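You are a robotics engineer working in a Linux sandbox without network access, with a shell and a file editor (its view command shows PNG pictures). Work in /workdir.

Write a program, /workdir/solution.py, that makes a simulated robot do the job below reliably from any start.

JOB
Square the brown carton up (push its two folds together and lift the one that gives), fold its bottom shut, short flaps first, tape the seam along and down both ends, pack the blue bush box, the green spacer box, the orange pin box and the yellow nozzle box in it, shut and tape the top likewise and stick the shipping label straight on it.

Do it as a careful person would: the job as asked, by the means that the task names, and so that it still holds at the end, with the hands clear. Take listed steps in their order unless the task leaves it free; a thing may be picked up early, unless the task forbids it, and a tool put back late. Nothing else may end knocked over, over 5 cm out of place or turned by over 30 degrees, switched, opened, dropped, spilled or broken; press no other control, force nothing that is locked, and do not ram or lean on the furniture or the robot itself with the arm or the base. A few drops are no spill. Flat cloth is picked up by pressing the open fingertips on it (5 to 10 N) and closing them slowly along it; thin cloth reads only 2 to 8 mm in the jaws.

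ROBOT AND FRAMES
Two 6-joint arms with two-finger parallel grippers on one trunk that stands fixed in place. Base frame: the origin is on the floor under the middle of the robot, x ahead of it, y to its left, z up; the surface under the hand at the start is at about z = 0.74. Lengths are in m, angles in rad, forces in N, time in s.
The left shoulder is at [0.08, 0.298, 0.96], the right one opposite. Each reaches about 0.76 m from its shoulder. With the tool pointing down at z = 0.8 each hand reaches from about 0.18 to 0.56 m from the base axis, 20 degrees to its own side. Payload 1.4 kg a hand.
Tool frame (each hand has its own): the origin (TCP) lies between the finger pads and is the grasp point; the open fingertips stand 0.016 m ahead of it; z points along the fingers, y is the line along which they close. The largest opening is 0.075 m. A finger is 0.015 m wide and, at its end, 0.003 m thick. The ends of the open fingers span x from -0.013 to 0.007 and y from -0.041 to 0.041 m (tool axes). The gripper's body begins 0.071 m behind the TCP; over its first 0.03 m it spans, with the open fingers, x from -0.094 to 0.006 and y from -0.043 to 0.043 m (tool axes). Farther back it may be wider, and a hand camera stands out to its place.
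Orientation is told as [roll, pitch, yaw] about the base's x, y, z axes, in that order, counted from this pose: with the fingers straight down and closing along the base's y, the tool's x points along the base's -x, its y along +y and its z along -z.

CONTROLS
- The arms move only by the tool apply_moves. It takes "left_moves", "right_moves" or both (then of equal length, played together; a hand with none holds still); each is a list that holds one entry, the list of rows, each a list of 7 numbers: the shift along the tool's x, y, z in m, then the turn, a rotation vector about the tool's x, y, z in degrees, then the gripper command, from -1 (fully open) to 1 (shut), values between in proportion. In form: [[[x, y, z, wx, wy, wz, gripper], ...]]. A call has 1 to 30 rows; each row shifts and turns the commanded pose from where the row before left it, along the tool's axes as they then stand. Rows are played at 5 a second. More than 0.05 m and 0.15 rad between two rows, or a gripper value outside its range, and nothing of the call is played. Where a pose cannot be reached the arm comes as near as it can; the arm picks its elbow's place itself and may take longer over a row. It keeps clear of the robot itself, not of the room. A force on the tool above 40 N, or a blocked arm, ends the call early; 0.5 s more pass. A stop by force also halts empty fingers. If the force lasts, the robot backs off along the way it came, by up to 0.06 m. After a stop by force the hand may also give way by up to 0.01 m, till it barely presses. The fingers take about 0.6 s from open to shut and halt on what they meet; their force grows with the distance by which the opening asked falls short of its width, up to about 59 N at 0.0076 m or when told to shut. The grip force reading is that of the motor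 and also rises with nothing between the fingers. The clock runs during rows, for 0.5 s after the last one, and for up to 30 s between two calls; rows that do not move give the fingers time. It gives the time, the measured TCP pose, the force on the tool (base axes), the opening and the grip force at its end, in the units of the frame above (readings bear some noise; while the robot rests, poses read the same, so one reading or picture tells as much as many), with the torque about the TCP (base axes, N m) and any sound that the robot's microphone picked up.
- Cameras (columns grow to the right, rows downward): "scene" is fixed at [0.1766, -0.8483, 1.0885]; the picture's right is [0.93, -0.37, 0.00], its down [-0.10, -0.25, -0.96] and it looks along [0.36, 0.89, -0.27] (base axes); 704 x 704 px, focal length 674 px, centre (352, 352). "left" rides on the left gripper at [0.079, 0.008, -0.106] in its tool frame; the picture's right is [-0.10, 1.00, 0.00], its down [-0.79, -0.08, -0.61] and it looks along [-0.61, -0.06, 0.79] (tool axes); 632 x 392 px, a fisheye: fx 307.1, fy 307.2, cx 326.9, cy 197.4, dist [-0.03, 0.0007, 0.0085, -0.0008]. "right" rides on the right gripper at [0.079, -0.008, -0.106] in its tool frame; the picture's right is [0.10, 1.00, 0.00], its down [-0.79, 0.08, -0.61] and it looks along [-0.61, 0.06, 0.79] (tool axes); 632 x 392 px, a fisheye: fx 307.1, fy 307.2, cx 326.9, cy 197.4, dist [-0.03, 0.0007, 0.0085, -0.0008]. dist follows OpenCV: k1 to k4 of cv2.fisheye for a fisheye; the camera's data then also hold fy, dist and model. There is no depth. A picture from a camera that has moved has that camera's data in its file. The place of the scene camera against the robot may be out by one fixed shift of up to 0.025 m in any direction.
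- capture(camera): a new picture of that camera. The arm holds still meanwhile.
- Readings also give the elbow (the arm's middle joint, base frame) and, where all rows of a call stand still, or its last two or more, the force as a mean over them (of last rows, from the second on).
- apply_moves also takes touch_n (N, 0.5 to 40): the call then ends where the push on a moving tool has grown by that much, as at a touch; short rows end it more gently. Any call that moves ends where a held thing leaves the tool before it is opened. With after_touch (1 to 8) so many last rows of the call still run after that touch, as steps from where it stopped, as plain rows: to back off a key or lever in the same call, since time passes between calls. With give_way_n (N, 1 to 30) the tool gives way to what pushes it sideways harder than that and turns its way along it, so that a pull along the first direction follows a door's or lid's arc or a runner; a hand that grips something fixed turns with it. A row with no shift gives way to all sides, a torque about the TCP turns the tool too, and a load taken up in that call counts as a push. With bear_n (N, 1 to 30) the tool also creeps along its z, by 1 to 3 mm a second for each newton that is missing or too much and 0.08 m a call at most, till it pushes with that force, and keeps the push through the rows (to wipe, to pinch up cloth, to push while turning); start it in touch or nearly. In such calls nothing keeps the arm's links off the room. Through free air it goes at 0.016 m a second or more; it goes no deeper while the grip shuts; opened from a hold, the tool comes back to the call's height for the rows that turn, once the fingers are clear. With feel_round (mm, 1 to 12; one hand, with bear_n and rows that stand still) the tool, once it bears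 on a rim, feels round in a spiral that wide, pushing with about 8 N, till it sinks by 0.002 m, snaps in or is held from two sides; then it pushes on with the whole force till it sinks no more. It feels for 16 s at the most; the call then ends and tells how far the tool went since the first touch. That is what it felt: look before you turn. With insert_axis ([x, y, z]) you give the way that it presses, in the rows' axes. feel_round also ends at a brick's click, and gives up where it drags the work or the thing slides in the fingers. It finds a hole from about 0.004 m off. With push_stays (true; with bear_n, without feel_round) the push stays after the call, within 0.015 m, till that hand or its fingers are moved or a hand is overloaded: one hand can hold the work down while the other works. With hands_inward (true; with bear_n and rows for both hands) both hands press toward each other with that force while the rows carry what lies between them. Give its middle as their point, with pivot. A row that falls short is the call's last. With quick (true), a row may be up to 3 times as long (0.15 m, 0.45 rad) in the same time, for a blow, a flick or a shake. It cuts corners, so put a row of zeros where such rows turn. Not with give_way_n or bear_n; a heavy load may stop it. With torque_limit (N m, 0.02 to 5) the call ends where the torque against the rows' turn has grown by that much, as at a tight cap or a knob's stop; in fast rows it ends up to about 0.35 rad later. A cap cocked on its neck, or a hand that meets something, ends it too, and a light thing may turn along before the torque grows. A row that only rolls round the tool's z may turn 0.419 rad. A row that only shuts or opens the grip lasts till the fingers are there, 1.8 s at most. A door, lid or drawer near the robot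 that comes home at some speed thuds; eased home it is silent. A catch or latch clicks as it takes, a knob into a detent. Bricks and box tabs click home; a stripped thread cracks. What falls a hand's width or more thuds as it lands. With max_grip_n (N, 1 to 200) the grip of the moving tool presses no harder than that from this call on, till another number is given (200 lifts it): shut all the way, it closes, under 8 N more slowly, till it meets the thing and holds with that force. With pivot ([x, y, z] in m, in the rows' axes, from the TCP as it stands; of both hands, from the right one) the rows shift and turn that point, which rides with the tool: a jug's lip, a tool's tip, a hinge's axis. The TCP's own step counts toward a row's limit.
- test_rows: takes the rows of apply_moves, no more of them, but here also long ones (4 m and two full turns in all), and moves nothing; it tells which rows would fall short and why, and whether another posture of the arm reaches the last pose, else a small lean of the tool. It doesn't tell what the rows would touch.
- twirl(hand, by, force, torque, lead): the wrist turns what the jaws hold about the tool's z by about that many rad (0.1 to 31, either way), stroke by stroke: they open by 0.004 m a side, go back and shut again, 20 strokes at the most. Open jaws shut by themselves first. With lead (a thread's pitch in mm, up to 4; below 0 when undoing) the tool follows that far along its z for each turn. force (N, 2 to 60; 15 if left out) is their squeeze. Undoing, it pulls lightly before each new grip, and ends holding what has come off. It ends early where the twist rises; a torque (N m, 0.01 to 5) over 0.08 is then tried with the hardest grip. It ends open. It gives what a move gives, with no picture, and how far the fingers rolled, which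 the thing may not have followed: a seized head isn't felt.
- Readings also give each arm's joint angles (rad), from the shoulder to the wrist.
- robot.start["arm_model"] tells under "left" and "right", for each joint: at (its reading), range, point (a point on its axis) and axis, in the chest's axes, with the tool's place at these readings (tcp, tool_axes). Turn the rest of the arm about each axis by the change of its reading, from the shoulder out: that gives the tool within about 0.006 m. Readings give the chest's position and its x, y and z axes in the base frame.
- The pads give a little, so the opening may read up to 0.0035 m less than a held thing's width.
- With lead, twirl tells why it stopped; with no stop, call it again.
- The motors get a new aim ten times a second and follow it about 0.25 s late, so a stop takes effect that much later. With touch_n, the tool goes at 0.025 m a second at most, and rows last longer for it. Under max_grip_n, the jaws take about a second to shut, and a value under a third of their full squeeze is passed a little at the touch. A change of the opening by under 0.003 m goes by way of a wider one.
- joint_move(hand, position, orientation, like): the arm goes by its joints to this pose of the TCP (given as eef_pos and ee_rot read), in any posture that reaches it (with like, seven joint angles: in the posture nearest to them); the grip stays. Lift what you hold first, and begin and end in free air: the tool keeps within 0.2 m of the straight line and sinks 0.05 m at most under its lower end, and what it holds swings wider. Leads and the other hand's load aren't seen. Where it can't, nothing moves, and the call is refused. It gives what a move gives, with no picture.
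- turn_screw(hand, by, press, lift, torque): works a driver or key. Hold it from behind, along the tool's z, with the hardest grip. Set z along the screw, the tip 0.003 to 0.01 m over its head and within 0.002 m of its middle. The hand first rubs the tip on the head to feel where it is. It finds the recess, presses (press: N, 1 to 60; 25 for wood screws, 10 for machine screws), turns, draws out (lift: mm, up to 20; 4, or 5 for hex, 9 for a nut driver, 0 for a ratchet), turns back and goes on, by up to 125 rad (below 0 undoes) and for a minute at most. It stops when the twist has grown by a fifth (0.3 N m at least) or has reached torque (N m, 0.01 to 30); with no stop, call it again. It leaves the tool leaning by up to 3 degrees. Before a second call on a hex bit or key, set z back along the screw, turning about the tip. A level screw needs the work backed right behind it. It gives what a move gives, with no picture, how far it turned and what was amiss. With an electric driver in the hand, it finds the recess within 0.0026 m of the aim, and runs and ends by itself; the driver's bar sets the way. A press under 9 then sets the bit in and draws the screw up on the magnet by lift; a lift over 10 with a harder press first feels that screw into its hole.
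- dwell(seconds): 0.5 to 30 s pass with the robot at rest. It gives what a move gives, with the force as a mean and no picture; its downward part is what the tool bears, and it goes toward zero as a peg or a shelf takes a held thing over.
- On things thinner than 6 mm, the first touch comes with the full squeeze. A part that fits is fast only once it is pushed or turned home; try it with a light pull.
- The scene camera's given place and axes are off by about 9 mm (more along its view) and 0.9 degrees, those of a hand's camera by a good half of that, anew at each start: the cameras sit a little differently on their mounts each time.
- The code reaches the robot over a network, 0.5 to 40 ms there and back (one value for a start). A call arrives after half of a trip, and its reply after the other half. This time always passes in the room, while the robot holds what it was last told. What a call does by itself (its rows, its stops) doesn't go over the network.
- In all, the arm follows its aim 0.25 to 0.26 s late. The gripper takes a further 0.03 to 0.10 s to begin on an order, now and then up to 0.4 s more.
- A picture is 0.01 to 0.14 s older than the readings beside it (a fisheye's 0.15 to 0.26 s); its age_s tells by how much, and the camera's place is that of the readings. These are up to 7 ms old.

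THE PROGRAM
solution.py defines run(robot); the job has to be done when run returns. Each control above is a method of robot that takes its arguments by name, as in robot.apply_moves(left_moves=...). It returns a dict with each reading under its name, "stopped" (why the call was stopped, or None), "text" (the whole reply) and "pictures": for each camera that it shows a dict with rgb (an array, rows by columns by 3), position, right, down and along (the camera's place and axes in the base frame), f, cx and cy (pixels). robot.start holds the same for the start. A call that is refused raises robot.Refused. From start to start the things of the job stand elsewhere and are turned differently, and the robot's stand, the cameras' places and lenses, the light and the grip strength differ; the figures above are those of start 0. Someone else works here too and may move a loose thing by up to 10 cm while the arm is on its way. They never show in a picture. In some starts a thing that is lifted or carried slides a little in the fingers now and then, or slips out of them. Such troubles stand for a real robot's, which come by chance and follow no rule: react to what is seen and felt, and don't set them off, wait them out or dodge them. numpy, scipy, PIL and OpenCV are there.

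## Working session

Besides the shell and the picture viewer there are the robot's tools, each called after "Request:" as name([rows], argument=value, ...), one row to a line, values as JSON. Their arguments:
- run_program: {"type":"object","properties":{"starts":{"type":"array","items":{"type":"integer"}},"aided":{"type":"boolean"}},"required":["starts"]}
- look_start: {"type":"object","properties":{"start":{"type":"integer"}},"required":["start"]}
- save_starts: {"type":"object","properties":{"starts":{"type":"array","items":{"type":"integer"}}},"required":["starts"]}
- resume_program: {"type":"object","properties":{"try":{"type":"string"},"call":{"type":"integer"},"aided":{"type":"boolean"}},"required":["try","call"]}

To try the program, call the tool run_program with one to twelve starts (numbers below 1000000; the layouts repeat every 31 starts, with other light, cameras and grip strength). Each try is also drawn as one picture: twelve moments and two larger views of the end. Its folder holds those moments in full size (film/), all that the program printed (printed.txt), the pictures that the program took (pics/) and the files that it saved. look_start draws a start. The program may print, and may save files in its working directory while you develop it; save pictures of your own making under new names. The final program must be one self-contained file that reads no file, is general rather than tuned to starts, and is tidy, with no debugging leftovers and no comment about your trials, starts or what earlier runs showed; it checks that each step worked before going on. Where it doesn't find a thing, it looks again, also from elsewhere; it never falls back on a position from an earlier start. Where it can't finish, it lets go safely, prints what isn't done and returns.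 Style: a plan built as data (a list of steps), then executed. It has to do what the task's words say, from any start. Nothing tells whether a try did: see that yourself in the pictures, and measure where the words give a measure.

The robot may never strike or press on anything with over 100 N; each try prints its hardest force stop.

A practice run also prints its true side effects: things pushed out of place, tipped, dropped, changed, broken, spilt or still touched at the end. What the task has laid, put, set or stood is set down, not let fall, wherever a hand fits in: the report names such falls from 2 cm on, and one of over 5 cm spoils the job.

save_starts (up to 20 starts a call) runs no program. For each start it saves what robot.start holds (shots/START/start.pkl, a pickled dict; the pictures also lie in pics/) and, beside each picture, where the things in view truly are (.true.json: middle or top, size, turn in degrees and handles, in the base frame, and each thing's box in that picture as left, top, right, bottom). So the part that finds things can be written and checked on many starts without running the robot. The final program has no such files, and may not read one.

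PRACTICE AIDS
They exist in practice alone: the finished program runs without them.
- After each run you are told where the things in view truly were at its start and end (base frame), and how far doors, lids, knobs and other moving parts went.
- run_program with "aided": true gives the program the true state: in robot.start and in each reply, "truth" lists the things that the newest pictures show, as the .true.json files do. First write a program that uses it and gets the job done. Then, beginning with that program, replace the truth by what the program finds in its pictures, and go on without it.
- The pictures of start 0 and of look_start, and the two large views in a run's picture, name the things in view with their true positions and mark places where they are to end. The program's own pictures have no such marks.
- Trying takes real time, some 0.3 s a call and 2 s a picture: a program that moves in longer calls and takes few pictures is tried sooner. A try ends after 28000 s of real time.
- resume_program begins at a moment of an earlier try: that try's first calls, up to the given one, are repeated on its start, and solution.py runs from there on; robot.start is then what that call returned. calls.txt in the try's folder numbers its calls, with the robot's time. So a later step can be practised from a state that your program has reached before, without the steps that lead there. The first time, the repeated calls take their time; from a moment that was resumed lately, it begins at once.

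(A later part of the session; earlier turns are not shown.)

```bash
cd /workdir && cat src/a_motion.py src/b_camera.py src/c_fit.py
```

```text
from contextlib import suppress
from functools import lru_cache, partial
from itertools import islice, product

import cv2
import numpy as np
from scipy import ndimage
from scipy.optimize import least_squares
from scipy.spatial.transform import Rotation

HANDS = ("left", "right")
SIDE = {"left": 1.0, "right": -1.0}
TABLE = 0.74
EX, EY, EZ = np.eye(3)
DOWN = np.diag([-1.0, 1.0, -1.0])
OPENING = 0.075
WRIST = np.array([-0.044, 0.0, -0.1663])
UPPER_ARM, FOREARM, WRIST_LINK, BEND = 0.264, 0.2522, 0.074, 0.24
JOINT_RANGE = np.array([[-2.58, 2.58], [-1.536, 2.059], [0.035, 3.054],
                        [-1.536, 1.536], [0.035, 3.107], [-2.059, 2.059]])
STIFFNESS = np.array([325.0, 320.0, 320.0, 13.5, 13.5, 11.0])
TIP = np.array([0.0, 0.0, 0.016])
CAMERA = np.array([0.079, 0.0, -0.106])


class Failed(Exception):
    """A step could not be done."""


def vec(*values):
    return np.array(values, float)


def unit(v):
    v = np.asarray(v, float)
    return v / np.linalg.norm(v)


def turn(axis, degrees):
    return cv2.Rodrigues(unit(axis) * np.radians(degrees))[0]


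def sin(degrees):
    return np.sin(np.radians(degrees))


def cos(degrees):
    return np.cos(np.radians(degrees))


def rotvec(matrix):
    return Rotation.from_matrix(matrix).as_rotvec()


def wrap(degrees, period=360.0):
    return (degrees + period / 2) % period - period / 2


class Pose:
    """A rigid placement; `a @ b` chains placements or maps points."""

    def __init__(self, p=(0, 0, 0), R=None):
        self.p = np.array(p, float)
        self.R = np.eye(3) if R is None else np.array(R, float)

    def __matmul__(self, other):
        if isinstance(other, Pose):
            return Pose(self.p + self.R @ other.p, self.R @ other.R)
        return np.asarray(other, float) @ self.R.T + self.p

    def inv(self):
        return Pose(-self.R.T @ self.p, self.R.T)

    def moved(self, shift):
        return Pose(self.p + shift, self.R)

    def ahead(self, distance):
        return self.moved(self.R[:, 2] * distance)

    def turned(self, axis, degrees, about=None):
        about = self.p if about is None else np.asarray(about, float)
        R = turn(axis, degrees)
        return Pose(about + R @ (self.p - about), R @ self.R)

    def toward(self, other, share):
        step = Rotation.from_rotvec(share * rotvec(self.R.T @ other.R)).as_matrix()
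        return Pose(self.p + share * (other.p - self.p), self.R @ step)

    def apart(self, other):
        return np.linalg.norm(other.p - self.p), np.linalg.norm(rotvec(self.R.T @ other.R))

    @property
    def yaw(self):
        return np.degrees(np.arctan2(self.R[1, 0], self.R[0, 0]))


def tool_axes(along, closing):
    """Tool orientation with the fingers pointing `along` and tool y near `closing`."""
    z = unit(along)
    y = unit(np.asarray(closing, float) - z * np.dot(closing, z))
    return np.column_stack([np.cross(y, z), y, z])


def hanging(yaw=0.0, lean=0.0):
    """Fingers down, tips leaning ahead by `lean`, the whole turned by `yaw`."""
    return turn(EZ, yaw) @ turn(EY, -lean) @ DOWN


def shoulder(hand):
    return vec(0.06, 0.3 * SIDE[hand], 0.96)


def bearing(hand, point):
    d = np.asarray(point)[:2] - shoulder(hand)[:2]
    return np.degrees(np.arctan2(d[1], d[0]))


def arm_posture(hand, pose):
    """Joint angles, room left to the nearest joint end (rad) and the arm's joint points."""
    wrist = pose @ WRIST
    d = wrist - shoulder(hand)
    azimuth = np.arctan2(d[1], d[0])
    out = vec(np.cos(azimuth), np.sin(azimuth), 0)
    across = vec(-out[1], out[0], 0)
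    z = pose.R[:, 2]
    swing = np.arcsin(np.clip(z @ across, -1, 1))
    pitch = np.arctan2(z[2], z @ out)
    link = out * np.cos(pitch) + EZ * np.sin(pitch)
    normal = np.cross(across, link)
    roll = np.arctan2(np.cross(normal, pose.R[:, 0]) @ z, normal @ pose.R[:, 0])
    root = shoulder(hand) + 0.02 * out
    end = wrist - WRIST_LINK * link
    r, h = (end - root) @ out, (end - root)[2]
    cosine = (r * r + h * h - UPPER_ARM ** 2 - FOREARM ** 2) / (2 * UPPER_ARM * FOREARM)
    elbow = np.arccos(np.clip(cosine, -1, 1))
    rise = np.arctan2(h, r) + np.arctan2(FOREARM * np.sin(elbow), UPPER_ARM + FOREARM * np.cos(elbow))
    q = vec(-SIDE[hand] * azimuth, np.pi / 2 - rise, elbow + BEND, rise - elbow - pitch - BEND,
            np.pi / 2 + SIDE[hand] * swing, -SIDE[hand] * roll)
    room = min(np.min(q - JOINT_RANGE[:, 0]), np.min(JOINT_RANGE[:, 1] - q), 2.0 * (0.985 - cosine))
    joints = [root, root + UPPER_ARM * (out * np.cos(rise) + EZ * np.sin(rise)), end, wrist]
    return q, room, joints


def arm_pose(hand, q):
    """The tool pose at the given joint angles."""
    lean = np.degrees(np.pi - q[1] - q[2] - q[3])
    R = hanging(np.degrees(-SIDE[hand] * q[0]), lean)
    out = turn(EZ, np.degrees(-SIDE[hand] * q[0])) @ EX
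    wrist = shoulder(hand) + 0.02 * out + WRIST_LINK * R[:, 2]
    for length, rise in ((UPPER_ARM, np.pi / 2 - q[1]), (FOREARM, np.pi / 2 - q[1] - q[2] + BEND)):
        wrist += length * (out * np.cos(rise) + EZ * np.sin(rise))
    R = R @ turn(EX, -SIDE[hand] * np.degrees(q[4] - np.pi / 2)) @ turn(EZ, -SIDE[hand] * np.degrees(q[5]))
    return Pose(wrist - R @ WRIST, R)


def joint_room(hand, pose):
    return arm_posture(hand, pose)[1]


def twists(hand, q):
    """How the tool shifts and turns with each joint."""
    pose = arm_pose(hand, q)
    others = [arm_pose(hand, q + step) for step in 1e-5 * np.eye(6)]
    return np.array([np.r_[other.p - pose.p, rotvec(other.R @ pose.R.T)] for other in others]) / 1e-5


def reachable_angles(hand, pose, offsets=0.0):
    """Joint readings for the pose, turned as little as need be about the fingertips."""
    q = arm_posture(hand, pose)[0]
    low, high = JOINT_RANGE[:, 0] + vec(0.02, 0.02, 0.42, 0.02, 0.02, 0.02), JOINT_RANGE[:, 1] - 0.02
    if np.all((q - offsets > low) & (q - offsets < high)):
        return q - offsets

    def misses(angles):
        other = arm_pose(hand, angles + offsets)
        return np.r_[other @ TIP - pose @ TIP, 0.03 * rotvec(pose.R.T @ other.R)]

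    return least_squares(misses, np.clip(q - offsets, low + 0.01, high - 0.01), bounds=(low, high), max_nfev=15).x


def loaded(hand, pose, force, at=None, moment=(0, 0, 0)):
    """The pose to command so that the soft arm stands at `pose` while it exerts a force at a point."""
    q = reachable_angles(hand, pose)
    lever = (pose @ TIP if at is None else at) - pose.p
    return arm_pose(hand, q + twists(hand, q) @ np.r_[force, np.cross(lever, force) + moment] / STIFFNESS)


def fingertip(point, axes, across=0.0):
    """The tool pose that puts the fingers' end, `across` off their middle, on a point."""
    return Pose(point - axes @ (TIP + across * EY), axes)


def chain(start, end, count):
    return np.linspace(start, end, count)


@lru_cache(maxsize=64)
def gripper_balls(gap):
    """Balls (x, y, z, radius in tool axes) that fill the gripper and its camera."""
    balls = [chain((-0.044, 0, -0.10, 0.031), (-0.044, 0, -0.166, 0.033), 4),
             chain((-0.01, 0, -0.135, 0.008), (0.07, 0, -0.128, 0.008), 6), [(0.09, 0, -0.118, 0.017)]]
    balls += [chain((-0.08, y, -0.071, 0.015), (-0.008, y, -0.071, 0.015), 4) for y in (-0.03, 0, 0.03)]
    for side in (-1, 1):
        for x, z, r in ((-0.002, 0.013, 0.003), (-0.007, 0.004, 0.004), (0.001, 0.004, 0.004), (-0.012, -0.008, 0.005),
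                        (0, -0.008, 0.006), (-0.025, -0.023, 0.007), (-0.003, -0.024, 0.009), (-0.005, -0.043, 0.012),
                        (-0.04, -0.04, 0.01), (-0.065, -0.05, 0.008), (-0.086, -0.055, 0.008)):
            balls.append([(x, side * (gap / 2 + r), z, r)])
    return np.vstack(balls)


def carried(pose, balls):
    return np.c_[pose @ balls[:, :3], balls[:, 3]]


def arm_balls(hand, pose, gap):
    """Balls (base frame) that fill the whole arm."""
    root, elbow, end, wrist = arm_posture(hand, pose)[2]
    motor = unit(np.cross(wrist - end, np.cross(EZ, root - shoulder(hand))))
    bend = unit(np.cross(end - elbow, np.cross(EZ, root - shoulder(hand))))
    links = ((wrist, end, 0.036, 3), (wrist + 0.04 * motor, wrist + 0.07 * motor, 0.034, 2),
             (end, elbow + 0.06 * bend, 0.036, 8), (elbow, root, 0.042, 7))
    return np.vstack([carried(pose, gripper_balls(gap))] + [chain((*a, r), (*b, r), n) for a, b, r, n in links])


def ball_gap(some, others):
    return np.min(np.linalg.norm(some[:, None, :3] - others[:, :3], axis=2) - some[:, None, 3] - others[:, 3])


def body_gap(hand, pose, balls):
    """How far balls that ride with the tool keep from the shoulders and their own upper arm."""
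    root, elbow, *_ = arm_posture(hand, pose)[2]
    body = [chain((*root, 0.06), (*elbow, 0.05), 6), chain((0.05, -0.3, 0.94, 0.08), (0.05, 0.3, 0.94, 0.08), 2)]
    return ball_gap(carried(pose, balls), np.vstack(body))


class Arms:
    """Turns true tool poses into the rows that the robot plays, allowing for the joints' offsets."""

    def __init__(self, robot):
        self.robot = robot
        self.last = robot.start
        self.offsets = {h: np.zeros(6) for h in HANDS}
        self.sent = {h: self.reading(h) for h in HANDS}
        self.gap = {h: self.width(h) for h in HANDS}
        self.heard = ""

    def reading(self, hand):
        R = Rotation.from_euler("xyz", self.last[hand + "_ee_rot"]).as_matrix()
        return Pose(self.last[hand + "_eef_pos"], R @ DOWN)

    def corrected(self, hand, pose):
        return arm_pose(hand, arm_posture(hand, pose)[0] + self.offsets[hand])

    def pose(self, hand):
        return self.corrected(hand, self.reading(hand))

    def aim(self, hand):
        return self.corrected(hand, self.sent[hand])

    def width(self, hand):
        return self.last[hand + "_gripper_width"]

    def force(self, hand):
        return np.array(self.last.get(hand + "_mean force", self.last[hand + "_contact_force"]))

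    def play(self, legs, speed=0.2, spin=40.0, **options):
        """Each leg names a pose and/or a gap ("left_gap") per hand, and may set speed, spin or rows.

        Returns why the move ended early, or None."""
        hands = [h for h in HANDS if any(h in leg or h + "_gap" in leg for leg in legs)]
        at, gap = {h: self.aim(h) for h in hands}, dict(self.gap)
        track = []
        for leg in legs:
            count = leg.get("rows", 1)
            for h in hands:
                far, angle = at[h].apart(leg.get(h, at[h]))
                count = max(count, far / min(0.046, leg.get("speed", speed) / 5),
                            angle / min(0.14, np.radians(leg.get("spin", spin)) / 5))
                gap[h] = leg.get(h + "_gap", gap[h])
            for share in np.linspace(0, 1, int(np.ceil(count - 1e-6)) + 1)[1:]:
                poses = {h: arm_pose(h, reachable_angles(h, at[h].toward(leg.get(h, at[h]), share), self.offsets[h]))
                         for h in hands}
                before = track[-1][0] if track else self.sent
                parts = 1 + int(max(np.max(before[h].apart(poses[h]) / vec(0.0495, 0.149)) for h in hands))
                track += [({h: before[h].toward(poses[h], (i + 1) / parts) for h in hands}, dict(gap))
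                          for i in range(parts)]
            at = {h: leg.get(h, at[h]) for h in hands}
        self.heard = ""
        for first in range(0, len(track), 30):
            rows, sent = {h: [] for h in hands}, dict(self.sent)
            for poses, gaps in track[first:first + 30]:
                for h in hands:
                    step = sent[h].inv() @ poses[h]
                    grip = float(np.clip(1 - 2 * gaps[h] / OPENING, -1, 1))
                    rows[h].append([*step.p.tolist(), *np.degrees(rotvec(step.R)).tolist(), grip])
                    sent[h], self.gap[h] = poses[h], gaps[h]
            self.last = self.robot.apply_moves(**{h + "_moves": [rows[h]] for h in hands}, **options)
            self.sent = sent
            self.heard += " ".join(line for line in self.last["text"].splitlines() if "heard" in line)
            if self.last["stopped"] or "out of reach" in self.last["text"]:
                self.sent.update({h: self.reading(h) for h in hands})
                return self.last["stopped"] or "out of reach"
        return None

    def go(self, hand, *poses, gap=None, **options):
        legs = [{hand: pose} for pose in poses]
        if gap is not None:
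            legs[0][hand + "_gap"] = gap
        return self.play(legs, **options)

    def lag(self, hand, pose):
        return np.linalg.norm(self.pose(hand) @ TIP - pose @ TIP)

    def follow(self, legs, force=9.0, **options):
        """Play the legs one by one, each time aiming further by what the arms gave way, up to about `force`."""
        most = force * vec(0.5, 0.6, 0.4, 0.24, 0.18, 0.1) / STIFFNESS
        for leg in legs:
            further = {}
            for h in set(HANDS) & set(leg):
                give = arm_posture(h, self.aim(h))[0] - arm_posture(h, self.pose(h))[0]
                further[h] = arm_pose(h, reachable_angles(h, leg[h]) + np.clip(0.9 * give, -most, most))
            trouble = self.play([{**leg, **further}], **options)
            if trouble or any(self.lag(h, leg[h]) > 0.025 for h in further):
                return trouble or "held up"
        return None

    def bear(self, hand, pose, force):
        """Press with a force on a surface that lies about where the pose has the fingertips."""
        self.go(hand, pose, loaded(hand, pose, 0.6 * force), speed=0.08)
        met = pose.moved(unit(force) * (unit(force) @ (self.pose(hand) @ TIP - pose @ TIP)))
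        self.go(hand, loaded(hand, met, force), speed=0.08)
        return met

    def swing(self, *goals, **options):
        """Free move through the given legs along straight lines in joint space."""
        at, legs = {h: arm_posture(h, self.aim(h))[0] for h in HANDS}, []
        for goal in goals:
            ends = {h: reachable_angles(h, goal[h]) for h in HANDS if h in goal}
            count = 1 + int(max(np.abs(q - at[h]).max() for h, q in ends.items()) / 0.1)
            legs += [{**goal, **{h: arm_pose(h, at[h] + (q - at[h]) * (i + 1) / count) for h, q in ends.items()}}
                     for i in range(count)]
            at.update(ends)
        return self.play(legs, speed=0.3, spin=42.0, **options)


# Sector of hue (degrees) and range of saturation, both after white balance.
COLOURS = {"card": (23, 45, 0.17, 1), "tape": (24, 40, 0.56, 1), "orange": (12, 27, 0.45, 1),
           "yellow": (42, 62, 0.4, 1), "green": (115, 160, 0.3, 1), "blue": (208, 236, 0.33, 1),
           "red": (-14, 9, 0.4, 1)}


def white_of(rgb):
    """The colour of the brightest neutral surfaces."""
    pixels = rgb.reshape(-1, 3)[::3].astype(float)
    low, high = pixels.min(1), pixels.max(1)
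    neutral = (high < 250) & (low > 0.75 * high)
    return np.median(pixels[neutral & (low >= np.percentile(low[neutral], 90))], axis=0)


class View:
    """One picture with its camera model; `pose` maps camera axes (right, down, along) to the base."""
< truncated lines 362-373 >
...e)[::-1].transpose(1, 2, 0))

    def _bend(self, theta):
        return theta * (1 + sum(k * theta ** (2 * i + 2) for i, k in enumerate(self.dist)))

    def project(self, points, pose=None):
        c = (pose or self.pose).inv() @ points
        if self.dist is None:
            return c[..., :2] / np.maximum(c[..., 2:], 1e-3) * self.focal + self.centre
        r = np.linalg.norm(c[..., :2], axis=-1, keepdims=True) + 1e-12
        return c[..., :2] / r * self._bend(np.arctan2(r, c[..., 2:])) * self.focal + self.centre

    def rays(self, pixels):
        m = (np.asarray(pixels, float) - self.centre) / self.focal
        r = np.linalg.norm(m, axis=-1, keepdims=True) + 1e-12
        theta = np.arctan(r)
        if self.dist is not None:
            theta = r.copy()
            for _ in range(6):
                theta += r - self._bend(theta)
        return np.concatenate([m / r * np.sin(theta), np.cos(theta)], -1) @ self.pose.R.T

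    def on_level(self, pixels, z):
        d = self.rays(pixels)
        return self.pose.p + d * (z - self.pose.p[2]) / np.minimum(d[..., 2:], -1e-3)

    def inside(self, pixels, margin=2):
        h, w = self.rgb.shape[:2]
        ok = np.all((pixels >= margin) & (pixels <= vec(w - 1 - margin, h - 1 - margin)), -1)
        if self.dist is not None:
            ok &= np.linalg.norm(pixels - self.centre, axis=-1) < 1.03 * self.focal[0]
        return ok

    def mask(self, colour):
        if colour == "white":
            return (self.saturation < 0.17) & (self.value > 0.42)
        if colour == "dark":
            return (self.saturation < 0.35) & (self.value < 0.42)
        first, last, least, most = COLOURS[colour]
        return (((self.hue - first) % 360 < last - first) & (self.saturation > least)
                & (self.saturation <= most) & (self.saturation * self.value > 0.045))

    def solid(self, colour):
        """The colour's mask with print, slits and specks closed."""
        return cv2.morphologyEx(self.mask(colour).astype(np.uint8), cv2.MORPH_CLOSE, np.ones((3, 3), np.uint8))

    def hide(self, balls):
        """Mark what the balls cover, and dark pixels next to it, as not to be seen."""
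        cover = np.zeros(self.hue.shape, np.uint8)
        angles = np.linspace(0, 2 * np.pi, 12, endpoint=False)[:, None]
        for *centre, radius in balls:
            ray = vec(*centre) - self.pose.p
            if np.linalg.norm(ray) > 1.3 * radius and unit(ray) @ self.pose.R[:, 2] > 0.25:
                a = unit(np.cross(ray, self.pose.R[:, 0]))
                rim = centre + radius * (np.cos(angles) * a + np.sin(angles) * np.cross(unit(ray), a))
                cv2.fillPoly(cover, [np.round(self.project(rim)).astype(np.int32)], 1)
        near = cv2.dilate(cover, np.ones((41, 41), np.uint8)) > 0
        self.hidden |= (cover > 0) | (near & self.mask("dark") & ~self.mask("card"))

    def paint(self, polygons):
        """The pixels that the polygons cover."""
        cover = np.zeros(self.hue.shape, np.uint8)
        for corners in polygons:
            rim = np.linspace(corners, np.roll(corners, -1, 0), 6, endpoint=False, axis=1).reshape(-1, 3)
            cv2.fillPoly(cover, [np.round(np.clip(self.project(rim), -3000, 3000) * 8).astype(np.int32)], 1, shift=3)
        return cover > 0


def sample(image, pixels, outside=0.0):
    grid = np.asarray(pixels, np.float32)
    flat = grid if grid.ndim == 3 else grid[None]
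    found = cv2.remap(np.asarray(image, np.float32), flat, None, cv2.INTER_LINEAR, borderValue=outside)
    return found if grid.ndim == 3 else found[0]


def outline_matches(view, corners, faces, mask, hidden, reach):
    """Pair points on a shape's outline with the mask's edge, looking `reach` pixels to either side.

    Returns each point as a mix of the corners, its outward normal, the pixel found, and how many were sought."""
    cover = view.paint(corners[list(face)] for face in faces)
    pixels = view.project(corners)
    mixes, ends = [], np.eye(len(corners))
    for a, b in {tuple(sorted(edge)) for face in faces for edge in zip(face, np.roll(face, 1))}:
        count = int(np.clip(np.linalg.norm(pixels[a] - pixels[b]) / 6, 1, 30))
        share = ((np.arange(count) + 0.7) / (count + 0.4))[:, None]
        mixes.append([ends[a] + t * (ends[b] - ends[a]) for t in (share, share + 0.01)])
    mix, further = np.concatenate(mixes, axis=1)
    at = view.project(mix @ corners)
    normal = (view.project(further @ corners) - at)[:, ::-1] * vec(1, -1)
    normal /= np.linalg.norm(normal, axis=1, keepdims=True) + 1e-12
    side = sample(cover, at - 2.5 * normal) - sample(cover, at + 2.5 * normal)
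    keep = (np.abs(side) > 0.8) & (sample(hidden, at, 1) == 0)
    mix, at, normal = mix[keep], at[keep], (normal * np.sign(side)[:, None])[keep]
    if not keep.any():
        return mix, normal, at, 0
    steps = np.arange(-reach - 5, reach + 6)
    lines = at[:, None] + steps[None, :, None] * normal[:, None]
    leaving = ndimage.correlate1d(sample(mask, lines), vec(1, 1, 1, 0, -1, -1, -1) / 3, axis=1, mode="nearest")
    blocked = ndimage.maximum_filter1d(sample(hidden, lines, 1), 7, axis=1) > 0
    slope = np.linalg.norm(np.gradient(sample(view.image, lines), axis=1), axis=2)
    good = (leaving > 0.5) & ~blocked & (np.abs(steps) <= reach)
    nearest = np.argmax(np.where(good, 2 + leaving - 0.7 * np.abs(steps) / reach, 0), axis=1)
    weight = (slope * (np.abs(steps - steps[nearest][:, None]) <= 2)) ** 4 + 1e-20
    found = at + normal * ((weight @ steps) / weight.sum(1))[:, None]
    ok = good.any(1)
    return mix[ok], normal[ok], found[ok], len(ok)


BLOCK_FACES = [(0, 1, 2, 3), (4, 5, 6, 7), (0, 1, 5, 4), (1, 2, 6, 5), (2, 3, 7, 6), (3, 0, 4, 7)]


def rectangle(x0, x1, y0, y1, z=0.0):
    return np.array([(x0, y0, z), (x1, y0, z), (x1, y1, z), (x0, y1, z)], float)


def block(x0, x1, y0, y1, z0, z1):
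    return np.vstack([rectangle(x0, x1, y0, y1, z) for z in (z0, z1)])


def placed(x, y, yaw, z=TABLE):
    return Pose((x, y, z), turn(EZ, yaw))


def nudged(pose, change):
    return Pose(pose.p + change[:3], Rotation.from_rotvec(change[3:]).as_matrix() @ pose.R)


class Shape:
    """Something whose corners follow from a few numbers, the first three mostly x, y and yaw.

    `parts` pairs a colour with the faces whose joint outline it fills; `spread` is how far each
    number may lie off its guess; `carrier` is the hand in whose tool axes the corners are given."""

    def __init__(self, build, parts, values, spread, carrier=None):
        self.build, self.parts, self.carrier = build, parts, carrier
        self.values, self.spread = vec(*values), vec(*spread)
        self.sought = self.agreeing = 0
        self.doubt = self.spread

    @property
    def place(self):
        return placed(*self.values[:3])

    @property
    def agreement(self):
        return self.agreeing / (self.sought + 5)


class Sight:
    """Takes pictures, fits shapes to them and learns the errors of joints and camera mounts."""

    SLOTS = {"left": slice(0, 12), "right": slice(12, 24), "scene": slice(24, 30)}
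    ARM_ERRORS = np.r_[[0.06] * 6, [0.005] * 3, [0.006] * 3]
    SCENE_ERRORS = np.r_[[0.02] * 3, [0.016] * 3]
    ARM_PLAY = vec(0.004, 0.003, 0.003, 0.007, 0.008, 0.01)
    SCENE_PLAY = np.r_[[0.001] * 3, [0.001] * 3]

    def __init__(self, arms):
        self.arms = arms
        self.errors = np.zeros(30)
        self.white = {name: white_of(np.asarray(p["rgb"])) for name, p in arms.robot.start["pictures"].items()}

    def look(self, *cameras):
        return [self.view(name, self.arms.robot.capture(camera=name)["pictures"][name]) for name in cameras]

    def view(self, name, picture):
        view = View(picture, self.white[name])
        view.name, view.play, view.mount = name, np.zeros(6), view.pose
        view.angles = {h: arm_posture(h, self.arms.reading(h))[0] for h in HANDS}
        if name in HANDS:
            view.mount = self.arms.reading(name).inv() @ view.pose
        view.beyond, view.widths = view.hidden, {h: round(self.arms.width(h), 3) for h in HANDS}
        self.hide_arms(view)
        return view

    def hide_arms(self, view):
        self.aim(view)
        view.hidden = view.beyond.copy()
        for h in HANDS:
            view.hide(arm_balls(h, view.tools[h], view.widths[h]))

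    def aim(self, view):
        """Put the camera where the errors say; returns how it shifts and turns with each of them."""
        errors = self.errors[self.SLOTS[view.name]]
        angles = {h: view.angles[h] + self.errors[self.SLOTS[h]][:6] + view.play * (h == view.name) for h in HANDS}
        view.tools = {h: arm_pose(h, angles[h]) for h in HANDS}
        if view.name not in HANDS:
            view.pose = nudged(view.mount, errors + view.play)
            return np.eye(6)
        tool, joints = view.tools[view.name], twists(view.name, angles[view.name])
        view.pose = tool @ nudged(view.mount, errors[6:])
        joints[:, :3] += np.cross(joints[:, 3:], view.pose.p - tool.p)
        return np.vstack([joints, np.kron(np.eye(2), tool.R.T)])

    def error_prior(self):
        """Inverse covariance of the errors; the joints' offsets nearly cancel at the fingertips."""
        prior = np.diag(np.r_[self.ARM_ERRORS, self.ARM_ERRORS, self.SCENE_ERRORS] ** -2)
        for h in HANDS:
            shifts = twists(h, arm_posture(h, Pose((0.34, 0.3 * SIDE[h], 0.87), DOWN))[0])[:, :3] / 0.0025
            first = self.SLOTS[h].start
            prior[first:first + 6, first:first + 6] += shifts @ shifts.T
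        return prior

    def fit(self, views, shapes, reaches=(12, 6, 3), learn=False):
        """Move the shapes (and, to learn, the cameras) till their outlines lie on those in the views."""
        ends = 30 + np.cumsum([0] + [len(s.values) for s in shapes] + [6] * len(views))
        slots = {id(item): np.arange(a, b) for item, a, b in zip([*shapes, *views], ends, ends[1:])}
        plays = [self.ARM_PLAY if v.name in HANDS else self.SCENE_PLAY for v in views]
        prior = np.diag(np.concatenate([np.full(30, 1e-6)] + [s.spread for s in shapes] + plays) ** -2)
        guess = np.concatenate([self.errors] + [s.values for s in shapes] + [np.zeros(6 * len(views))])
        if learn:
            prior[:30, :30], guess[:30] = self.error_prior(), 0
        now = np.concatenate([self.errors] + [s.values for s in shapes] + [v.play for v in views])
        for reach in reaches:
            matches = [(view, shape, *found) for view in views for shape in shapes
                       for found in self.matches(view, shape, reach)]
            for _ in range(3):
                normal, slope = prior.copy(), prior @ (now - guess)
                motions = {id(v): self.aim(v) for v in views}
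                built = {id(s): np.array([s.build(s.values + step) for step in
                                          1e-4 * np.eye(len(s.values) + 1, len(s.values), -1)]) for s in shapes}
                for shape in shapes:
                    shape.sought = shape.agreeing = 0
                for view, shape, mix, outward, found, sought in matches:
                    points = mix @ built[id(shape)]
                    points = view.tools[shape.carrier] @ points if shape.carrier else points
                    probed = np.sum((view.project(points[0] + 1e-5 * np.eye(4, 3, -1)[:, None]) - found) * outward, -1)
                    miss, pull = probed[0], (probed[1:] - probed[0]).T / 1e-5
                    by_error = -np.c_[pull, np.cross(points[0] - view.pose.p, pull)] @ motions[id(view)].T
                    by_error[:, :6] *= shape.carrier != view.name
                    by_value = np.sum((points[1:] - points[0]) * pull, -1).T / 1e-4
                    rows = np.c_[by_error, by_value, by_error[:, :6]]
                    index = np.r_[np.arange(30)[self.SLOTS[view.name]], slots[id(shape)], slots[id(view)]]
                    weight = 0.5 / (max(0.8, reach / 4) ** 2 + miss ** 2)
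                    normal[np.ix_(index, index)] += rows.T @ (rows * weight[:, None])
                    slope[index] += rows.T @ (weight * miss)
                    shape.sought += sought
                    shape.agreeing += np.sum(np.abs(miss) < 2)
                now = now - np.linalg.solve(normal, slope)
                self.errors = now[:30]
                for shape in shapes:
                    shape.values = now[slots[id(shape)]]
                for view in views:
                    view.play = now[slots[id(view)]]
        doubt = np.sqrt(np.diag(np.linalg.inv(normal)))
        for shape in shapes:
            shape.doubt = doubt[slots[id(shape)]]
        for view in views:
            self.aim(view)
        self.arms.offsets = {h: self.errors[self.SLOTS[h]][:6] for h in HANDS}

    def matches(self, view, shape, reach):
        if shape.carrier in HANDS and not len(shape.values) and shape.carrier != view.name:
            return []
        self.aim(view)
        corners = shape.build(shape.values)
        corners = view.tools[shape.carrier] @ corners if shape.carrier else corners
        hidden = view.hidden if len(shape.values) else view.beyond
        return [outline_matches(view, corners, faces, view.solid(colour), hidden, reach)
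                for colour, faces in shape.parts]


CELL = 0.003


def level_grid(region, z):
    x0, x1, y0, y1 = region
    x, y = np.meshgrid(np.arange(x0, x1, CELL), np.arange(y0, y1, CELL))
    return np.dstack([x, y, np.full_like(x, z)])


def evidence(views, colour, points):
    """From -1 to 1: how far the views agree that the points show the colour."""
    votes, seen = 0.0, 0.3
    for view in views:
        pixels = view.project(points)
        votes = votes + sample((2.0 * view.mask(colour) - 1) * ~view.hidden, pixels)
        seen = seen + sample(~view.hidden, pixels)
    return votes / seen


def search(views, layers, region, yaws):
    """The x, y and yaw at which a pattern fits best, and its score from -1 to 1.

    Each layer gives a colour, a height, a weight and a rectangle, less a second one if there is one."""
    half = int(1.42 * max(np.abs(layer[3]).max() for layer in layers) / CELL) + 1
    patch = level_grid((-half * CELL, (half + 0.5) * CELL) * 2, 0)
    maps = [evidence(views, colour, level_grid(region, TABLE + z)) for colour, z, *_ in layers]
    best = (-1.0, None)
    for yaw in yaws:
        x, y, _ = (patch @ turn(EZ, yaw)).transpose(2, 0, 1)
        score = 0
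        for seen, (_, _, weight, *areas) in zip(maps, layers):
            kernel = np.logical_xor.reduce([(x > x0) & (x < x1) & (y > y0) & (y < y1) for x0, x1, y0, y1 in areas])
            score = score + weight * cv2.filter2D(seen, -1, kernel / kernel.sum(), borderType=cv2.BORDER_CONSTANT)
        row, column = np.unravel_index(np.argmax(score), score.shape)
        best = max(best, (score.max() / sum(abs(layer[2]) for layer in layers),
                          (region[0] + column * CELL, region[2] + row * CELL, yaw)))
    return best[::-1]
```

```bash
cd /workdir && cat src/d_things.py src/e_poses.py src/f_bench.py
```

```text
BOXES = {"blue": (0.080, 0.050, 0.038), "green": (0.080, 0.045, 0.034),
         "orange": (0.075, 0.040, 0.030), "yellow": (0.070, 0.045, 0.036)}
LONG, SHORT, FLAP, BOARD = 0.24, 0.17, 0.086, 0.0035
HINGE = 0.047
HALF_LONG, HALF_SHORT = LONG / 2 + BOARD, SHORT / 2 + BOARD
HALF_TUBE, HALF_SHUT = HINGE + BOARD + FLAP, HINGE + 0.0055
HALF_FLAT = 0.207
LABEL = (-0.057, 0.057, -0.038, 0.038)
FEEDER = (-0.027, 0.083, -0.06, 0.06, 0.0, 0.075)
BIN = (-0.118, 0.118, -0.075, 0.075, 0.0, 0.125)
HANDLE = (-0.059, 0.069, -0.009, 0.009, -0.018, 0.013)
HUB, ROLLER = vec(0.13, 0.025, 0.0), vec(0.235, -0.033, 0.0)
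GUN_HEIGHT = 0.029
WORKTOP = (0.15, 0.88, -0.85, 0.6)
LOOSE = (0.05, 0.05, 30.0)


def grown(area, margin):
    return tuple(vec(*area[:4]) + margin * vec(-1, 1, -1, 1))


def quads(first, count):
    return [tuple(range(4 * i, 4 * i + 4)) for i in range(first, first + count)]


def finger_shape(hand):
    sections = ((0.016, -0.003, 0.007, 0.0031), (-0.003, -0.019, 0.0042, 0.0081), (-0.04, -0.0424, 0.013, 0.0126))
    corners = np.array([(x, side * (OPENING / 2 + y), z) for side in (-1, 1) for z, back, front, thick in sections
                        for x, y in ((back, 0), (front, 0), (front, thick))])
    faces = [(0, 1, 2), (9, 10, 11)] + [(i, i + 1, i + 4, i + 3) for i in (0, 1, 3, 4, 9, 10, 12, 13)]
    return Shape(lambda _: corners, [("dark", faces)], (), (), hand)


def flat_shape(values):
    """The flat carton about its middle: the folds run along x, the one that gives lies at -y."""
    profile = ((0.2045, 0.002), (0.2045, 0.005), (0.035, 0.0115), (-0.2065, 0.0115), (-0.2065, 0.008), (-0.035, 0.002))
    corners = np.array([(x, y, z) for x in (-0.1375, 0.1375) for y, z in profile])
    faces = [tuple(range(6)), tuple(range(6, 12))] + [(i, i + 1, i + 7, i + 6) for i in range(4)]
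    return Shape(lambda v: placed(*v) @ corners, [("card", faces)], values, LOOSE)


def flat_layers():
    area = (-HALF_TUBE, HALF_TUBE, -HALF_FLAT, HALF_FLAT)
    return [("card", 0.01, 1, area), ("card", 0.01, -0.5, grown(area, 0.04), area)]


def box_area(size):
    return -size[0] / 2, size[0] / 2, -size[1] / 2, size[1] / 2


def box_shape(name, size, label_up, floor, values):
    corners = np.vstack([block(*box_area(size), 0, size[2]), rectangle(*grown(box_area(size), -0.006), size[2])])
    parts = [(name, BLOCK_FACES)] + [("white", quads(2, 1))] * label_up
    return Shape(lambda v: placed(*v, floor) @ corners, parts, values, LOOSE)


def box_layers(name, size, label_up, floor):
    area, z = box_area(size), size[2] + floor - TABLE
    inner = grown(area, -0.007)
    if not label_up:
        return [(name, z, 1, area), (name, z - size[2] / 2, -1, grown(area, 0.035), grown(area, 0.015))]
    return [(name, z, 2, area, grown(area, -0.006)), (name, z, -1, inner), ("white", z, 0.5, inner),
            (name, z, -0.5, grown(area, 0.02), grown(area, 0.004))]


def prism(first, count):
    """The faces of a prism whose two ends have `count` corners each, numbered from `first` on."""
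    one, other = first + np.arange(2 * count).reshape(2, count)
    return [tuple(one), tuple(other)] + list(zip(one, np.roll(one, 1), np.roll(other, 1), other))


def gun_corners():
    section = [(side * y, side * z) for side in (1, -1) for y, z in ((0.008, -0.015), (0.011, -0.011), (0.011, 0.011), (0.008, 0.015))]
    rings = [HUB + turn(EZ, a) @ vec(radius, 0, z) for radius, z in ((0.038, 0.024), (0.055, 0.024), (0.055, -0.024))
             for a in range(0, 360, 15)]
    return np.array([(x, *point) for x in HANDLE[:2] for point in section] + rings)


GUN_PARTS = [("red", prism(0, 8) + [tuple(range(16, 40))]), ("tape", prism(40, 24))]


def gun_shape(values):
    corners = gun_corners()
    return Shape(lambda v: placed(*v, TABLE + GUN_HEIGHT) @ corners, GUN_PARTS[:1], values, LOOSE)


def gun_layers():
    hub = (HUB[0], HUB[0], HUB[1], HUB[1])
    return [("red", 0.045, 1, HANDLE[:4]), ("red", 0.055, 1, grown(hub, 0.028)),
            ("tape", 0.05, 0.5, grown(hub, 0.05), grown(hub, 0.036))]


def feeder_shape(values):
    """The feeder about the middle of its label, whose free end points along -x."""
    corners = np.vstack([block(*FEEDER), rectangle(*LABEL, FEEDER[5])])
    return Shape(lambda v: placed(*v) @ corners, [("dark", BLOCK_FACES), ("white", quads(2, 1))], values, LOOSE)


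def feeder_layers():
    top, on_top = FEEDER[5], (FEEDER[0], *LABEL[1:])
    return [("white", top, 1, LABEL), ("dark", top, 1.5, FEEDER[:4], on_top)]


def bin_layers():
    return [("blue", 0.02, 1, BIN[:4]), ("blue", 0.11, 1, BIN[:4]), ("blue", 0.07, -0.5, grown(BIN, 0.02), BIN[:4])]


def carton_corners(shear, upper, lower):
    """The erected carton about its middle: walls and flaps in the order -x, -y, +x, +y."""
    across = vec(np.sin(np.radians(shear)), np.cos(np.radians(shear)), 0)
    ring = [a * HALF_LONG * EX + b * HALF_SHORT * across for a, b in ((-1, 1), (-1, -1), (1, -1), (1, 1))]
    corners = []
    for i, (a, b) in enumerate(zip(ring, np.roll(ring, -1, 0))):
        along, rise = unit(b - a), (HINGE + BOARD * (i % 2)) * EZ
        inward = np.cross(EZ, along)
        corners += [a - rise, b - rise, b + rise, a + rise]
        a, b = a + BOARD * along, b - BOARD * along
        for end, angle in ((1, np.radians(upper[i])), (-1, np.radians(lower[i]))):
            flap = FLAP * (np.sin(angle) * inward + end * np.cos(angle) * EZ)
            corners += [p + end * rise for p in (a, b, b + flap, a + flap)]
    return np.array(corners)


def carton_shape(values, resting, height, upper, lower, shear=0.0, shear_spread=5.0, flap_spread=5.0):
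    """The carton turned by `resting` with its middle `height` over the table.

    Its numbers are x, y, yaw, the shear and the angles of the four upper and the four lower flaps."""
    def build(v):
        return (placed(*v[:3]) @ Pose(height * EZ, resting)) @ carton_corners(v[3], v[4:8], v[8:])

    spread = (*LOOSE, shear_spread, *np.broadcast_to(flap_spread, 4), 2, 2, 2, 2)
    return Shape(build, [("card", quads(0, 12))], (*values, shear, *upper, *lower), spread)


CRADLE_GAP = 0.014
CLAMP_GAPS = {"left": 0.0, "right": 0.06}
# Slant, pitch and the share of the carton's roll that the hand follows. Under about 50 degrees of slant the
# slippery finger touches in place of its pad.
CLAMP_STYLES = {"left": [(slant, pitch, share) for slant in (62, 57, 70) for pitch, share in
                         ((30, 0), (45, 0), (60, 0), (15, 0), (70, 0.5), (50, 0.5), (90, 0.5), (0, 0))],
                "right": list(product((62, 57, 70), (70, 80, 60, 90, 50, 100, 40, 30), (1,)))}


def cradle_gap(hand, angle):
    return CRADLE_GAP if angle < 30 else {"left": 0.002, "right": 0.032}[hand]


def cradle(hand, tube, angle=0.0, off=0.0, up=0.0):
    """The slightly open fingers round a fold of the lying carton, whose end walls stand at `angle`.

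    With the inner finger resting on the flat carton, the outer one's tip is level with the fold's hinge,
    where a push opens it best. `tube` is the middle of the wall on the table."""
    if hand == "left":
        tilt = np.interp(angle, (0, 4, 22, 45), (18, 26, 40, 32))
        tip = vec(0, LONG / 2 + 0.006 * (angle >= 30), 0.003)
    else:
        tilt, depth = np.interp(angle, (0, 4, 30), (17, 25, 38)), np.interp(angle, (22, 60, 90), (0, 0.004, 0.012))
        slope, beyond = max(angle, 90 - tilt), np.interp(angle, (22, 45), (0, BOARD))
        fold = vec(0, -LONG / 2, BOARD) + turn(EX, -max(angle, 2)) @ vec(0, -SHORT, -beyond)
        tip = fold + vec(0, depth * cos(slope) / sin(slope), -depth)
    axes = turn(EX, -SIDE[hand] * tilt) @ hanging(0, 3 + 14 * sin(min(angle, 90)) * (hand == "right"))
    return tube @ fingertip(tip + vec(0, SIDE[hand] * off, up), axes, SIDE[hand] * cradle_gap(hand, angle) / 2)


def clamp(hand, middle, half, pitch, slant):
    """The fingertips' edge on a wall `half` beside `middle`, turned by `pitch` about the line between the hands."""
    inward, ahead = -SIDE[hand] * EY, vec(sin(pitch), 0, -cos(pitch))
    axes = tool_axes(sin(slant) * inward + cos(slant) * ahead, np.cross(ahead, inward))
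    return middle @ fingertip(-half * inward - 0.007 * axes[:, 0], axes)


def watching(hand, target, place):
    """The pose at `place` from which the hand's camera sees the target clear of the fingers, and how poorly."""
    yaw = np.degrees(np.arctan2(*(target - place)[1::-1]))
    for lean in range(-10, 80, 4):
        pose = Pose(place, hanging(yaw, lean))
        x, _, along = pose.inv() @ target - CAMERA
        if -x < 0.42 * along and joint_room(hand, pose) > 0.1:
            return pose, abs(0.38 + x / along)
    return pose, np.inf


def box_grips(size, ways):
    """For each (lean, roll, skew, shift) and either end: its cost, the pose that takes a box and how it then sits."""
    grips = []
    for (lean, roll, skew, shift), end in product(ways, (0, 180)):
        tip = vec(shift + 0.01 * sin(lean), 0, max(0.013, size[2] - 0.02) + 0.006 * sin(lean) ** 2)
        take = fingertip(tip + 0.01 * abs(sin(roll)) * EZ, turn(EZ, skew) @ turn(EX, roll) @ hanging(0, lean))
        cost = abs(lean - 30) / 20 + (roll / 12) ** 2 + (skew / 15) ** 2 + (shift / 0.015) ** 2
        grips.append((cost, placed(0, 0, end, 0) @ take, fingertip(tip, hanging(0, lean))))
    return sorted(grips, key=lambda grip: grip[0])


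PACKING_WAYS = tuple(product((22, 32, 40, 47), (0, -10, 10, -18, 18), (0, -18, 18), (0, 0.012)))
ANY_WAYS = tuple(product((-10, 5, 22, 35, 45, 52, 57), (0, -10, 10, -20, 20), (0, -20, 20), (0, 0.012, -0.014, -0.026)))


def backed_off(pose, distance):
    """The pose drawn back and up within the plane between the fingers."""
    up = unit(EZ - pose.R[:, 1] * pose.R[2, 1])
    return pose.moved(distance * unit(up - pose.R[:, 2]))


class Block:
    """A cuboid to keep clear of."""

    def __init__(self, pose, bounds):
        self.pose, self.bounds = pose, vec(*bounds)
        self.local = pose.inv()

    def clearance(self, balls):
        at = self.local @ balls[:, :3]
        beyond = np.maximum(self.bounds[::2] - at, at - self.bounds[1::2])
        return np.min(np.linalg.norm(np.maximum(beyond, 0), axis=1) + np.minimum(beyond.max(1), 0) - balls[:, 3])

    def rim(self):
        """Points round its sides, as balls without size."""
        corners = rectangle(*self.bounds[:5])
        points = np.linspace(corners, np.roll(corners, 1, 0), 4, endpoint=False).reshape(-1, 3) + 0.005 * EZ
        return np.c_[self.pose @ points, np.zeros(len(points))]


def box_block(place, size):
    return Block(place, (*box_area(size), 0, size[2]))


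def block_round(shape):
    corners = shape.place.inv() @ shape.build(shape.values)
    return Block(shape.place, np.c_[corners.min(0) - 0.003, corners.max(0) + 0.003].ravel())


def flat_block(place):
    return Block(place, (-HALF_TUBE, HALF_TUBE, -HALF_FLAT, HALF_FLAT, 0, 0.012))


def standing_block(place, spare=0.0, height=0.19):
    return Block(placed(*place.p[:2], place.yaw), (*grown(box_area((2 * HALF_LONG, 2 * HALF_SHORT)), spare), 0, height))


def tube_of(flat):
    return flat.moved(flat.R @ EY * (HALF_FLAT - LONG / 2 - 0.002))


def flat_of(tube):
    return tube.moved(tube.p - tube_of(tube).p)


class Bench:
    """What is known of the table and the things on it, and where there is room."""

    def __init__(self):
        self.edge = self.end = None
        self.bin = self.feeder = self.gun = self.gun_home = self.gun_taken = self.flat = None
        self.boxes, self.sizes, self.label_up = {}, dict(BOXES), dict.fromkeys(BOXES, True)
        self.carton = self.standing = self.flaps = None
        self.bottom_down, self.shear = False, 0.0
        self.squaring = self.work = None

    def stand(self, place, flaps):
        """Note where the carton stands (the middle of its upper opening, x along it) and its upper flaps' angles."""
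        self.standing, self.flaps = place, flaps
        self.carton = standing_block(place, 0.004, place.p[2] + max(0.015, FLAP * cos(min(flaps))) + 0.004 - TABLE)

    def named(self):
        found = {"table": Block(Pose(), (self.edge, 1.5, -1, 1, 0, TABLE - 0.003)),
                 "stand": Block(Pose(), (-0.3, 0.165, -0.445, 0.445, 0, 0.868)),
                 "mast": Block(Pose(), (-0.07, 0, -0.03, 0.03, 0.8, 1.8)),
                 "board": Block(Pose((self.edge + 0.455, 0, TABLE), turn(EY, 25)), (0, 0.1, -0.6, 0.3, 0, 0.4)),
                 "bin": Block(self.bin, BIN), "feeder": Block(self.feeder, FEEDER),
                 "label": Block(self.feeder, (*LABEL, FEEDER[5] - 0.01, FEEDER[5])),
                 "rolls": Block(placed(*self.gun_home.p[:2], 0), (-0.06, 0.22, -0.3, -0.1, 0, 0.05)),
                 "gun": self.gun and Block(self.gun, (HUB[0] - 0.05, 0.19, -0.045, 0.08, 0, 0.058)),
                 "handle": self.gun and Block(self.gun, (HANDLE[0], 0.25, -0.04, 0.01, 0, 0.05)),
                 "carton": self.carton}
        found.update({name: box_block(place, self.sizes[name]) for name, place in self.boxes.items()})
        return found

    def obstacles(self, *skip):
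        return [thing for name, thing in self.named().items() if thing and name not in skip]

    def fixtures(self):
        return self.obstacles("table", "carton", *BOXES)

    def choose_places(self):
        """Pick where the carton is squared up, and where it is folded, taped and packed."""
        fixed, x = self.fixtures(), max(0.39, self.edge + 0.12)

        def squaring_room(tube):
            hands = [min(margin(h, cradle(h, tube, angle, 0.008), CRADLE_GAP, fixed) for angle in (0, 22, 45)) for h in HANDS]
            hands += [max(margin(h, clamp(h, tube.moved(0.11 * EZ), HALF_LONG + 0.025, 60, slant), 0.05, fixed)
                          for slant in (40, 55)) for h in HANDS]
            rims = [chain((-HALF_TUBE, y, z, 0), (HALF_TUBE, y, z, 0), 8)
                    for y, z in ((-0.3, 0.01), (0.12, 0.01), (0.19, 0.07), (0.24, 0.12))]
            swept = carried(tube, np.vstack(rims))
            rooms = np.minimum(hands + [thing.clearance(swept) for thing in fixed], 0.025)
            return rooms.sum() + 3 * rooms.min() - 0.05 * np.hypot(*(tube.p[:2] - (x + 0.02, -0.17))) - 2e-4 * abs(tube.yaw)

        self.squaring = max((placed(x + ahead, y, yaw) for ahead in (-0.02, 0, 0.02) for yaw in (-14, -7, 0, 7)
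                             for y in np.arange(-0.24, 0, 0.02)), key=squaring_room)

        def work_room(place):
            rim = standing_block(place).rim() + (0, 0, 0.04, 0)
            near = min(thing.clearance(rim) for thing in fixed)
            stretch = np.linalg.norm((place.p - shoulder("left"))[:2])
            return min(near, 0.05) - max(stretch - 0.548, 0) - 0.2 * abs(place.p[1] + 0.12)

        self.work = max((placed(max(0.41, x - 0.01), y, -28) for y in np.arange(-0.14, -0.04, 0.01)), key=work_room)

    def work_space(self):
        """The room that the carton will sweep."""
        swept = [standing_block(self.work, 0.03)]
        if self.flat:
            goal, stood = flat_of(self.squaring), self.squaring.turned(EZ, -90)
            swept += [flat_block(self.flat.toward(goal, share)) for share in (0.3, 0.6)]
            swept += [flat_block(goal.moved(0.045 * goal.R[:, 1]))]
            swept += [standing_block(stood.toward(self.work, share), 0.015) for share in (0, 0.3, 0.6, 0.8)]
        return swept

    def grasps(self, hand, name, place, ways, obstacles):
        """Yield the ways to take a box, best first: the pose, the gap and how the box then sits."""
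        width = self.sizes[name][1]
        for _, take, hold in box_grips(self.sizes[name], ways):
            pose = place @ take
            if joint_room(hand, pose) > 0.08:
                for gap in (min(OPENING, width + 0.026), width + 0.015):
                    if all(clearance(hand, backed_off(pose, d), gap, obstacles) > 0.003 for d in (0, 0.03, 0.07)):
                        yield pose, gap, hold
                        break

    def in_the_way(self, name, place, spare=0.0):
        rim = box_block(place, self.sizes[name]).rim()
        return min(zone.clearance(rim) for zone in self.work_space()) < spare

    def handy(self, name, place, ways=PACKING_WAYS):
        """Whether a box there can later be taken for packing."""
        return any(self.grasps("left", name, place, ways, self.obstacles("carton", name) + [standing_block(self.work, 0.01)]))

    def parking_places(self, name):
        """Yield free places for a box: roomy ones first, and of those the ones furthest out of the way."""
        others = self.obstacles("table", name)
        spots = product(np.arange(self.edge + 0.045, 0.62, 0.0125), np.arange(-0.05, self.end - 0.035, 0.0125))
        spots = sorted(spots, key=lambda s: np.hypot(s[0] - self.edge - 0.07, s[1] - self.end + 0.04))
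        for (least, most), (x, y), yaw in product(((0.022, 1), (0.011, 0.022)), spots, (0, -30, -60, 25)):
            place = placed(x, y, yaw)
            rim = box_block(place, self.sizes[name]).rim()
            if (least < min(thing.clearance(rim) for thing in others) <= most and not self.in_the_way(name, place, 0.01)
                    and self.handy(name, place, PACKING_WAYS[:1])):
                yield place

    def relay_places(self):
        """Places on the flat carton where the right hand can leave a box for the left."""
        return [placed(*(self.flat @ vec(x, y, 0))[:2], yaw, TABLE + 0.01)
                for y in (0.14, 0.11) for x in (-0.03, 0.02, 0.07) for yaw in (0, 15, 30)]

    def route_for(self, name, hand):
        """A grasp of the box and a place where that hand can set it down, or None."""
        obstacles = self.obstacles(name)
        places = list(islice(self.parking_places(name), 60))
        if hand == "right":
            places = self.relay_places() if places and self.flat and self.boxes[name].p[2] == TABLE else []
        for pose, gap, hold in self.grasps(hand, name, self.boxes[name], ANY_WAYS, obstacles):
            for place in places:
                if all(margin(hand, backed_off(place @ hold, d), self.sizes[name][1] + 0.014, obstacles) > 0.006
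                       for d in (0.004, 0.05)):
                    return (pose, gap, hold), place
        return None


def clearance(hand, pose, gap, obstacles):
    balls = arm_balls(hand, pose, round(gap, 3))
    return min([thing.clearance(balls) for thing in obstacles] + [body_gap(hand, pose, gripper_balls(0.0))])


def margin(hand, pose, gap, obstacles):
    """The lesser of the clearance and the room in the joints, a radian counting as 0.1 m."""
    return min(0.1 * joint_room(hand, pose), clearance(hand, pose, gap, obstacles))
```

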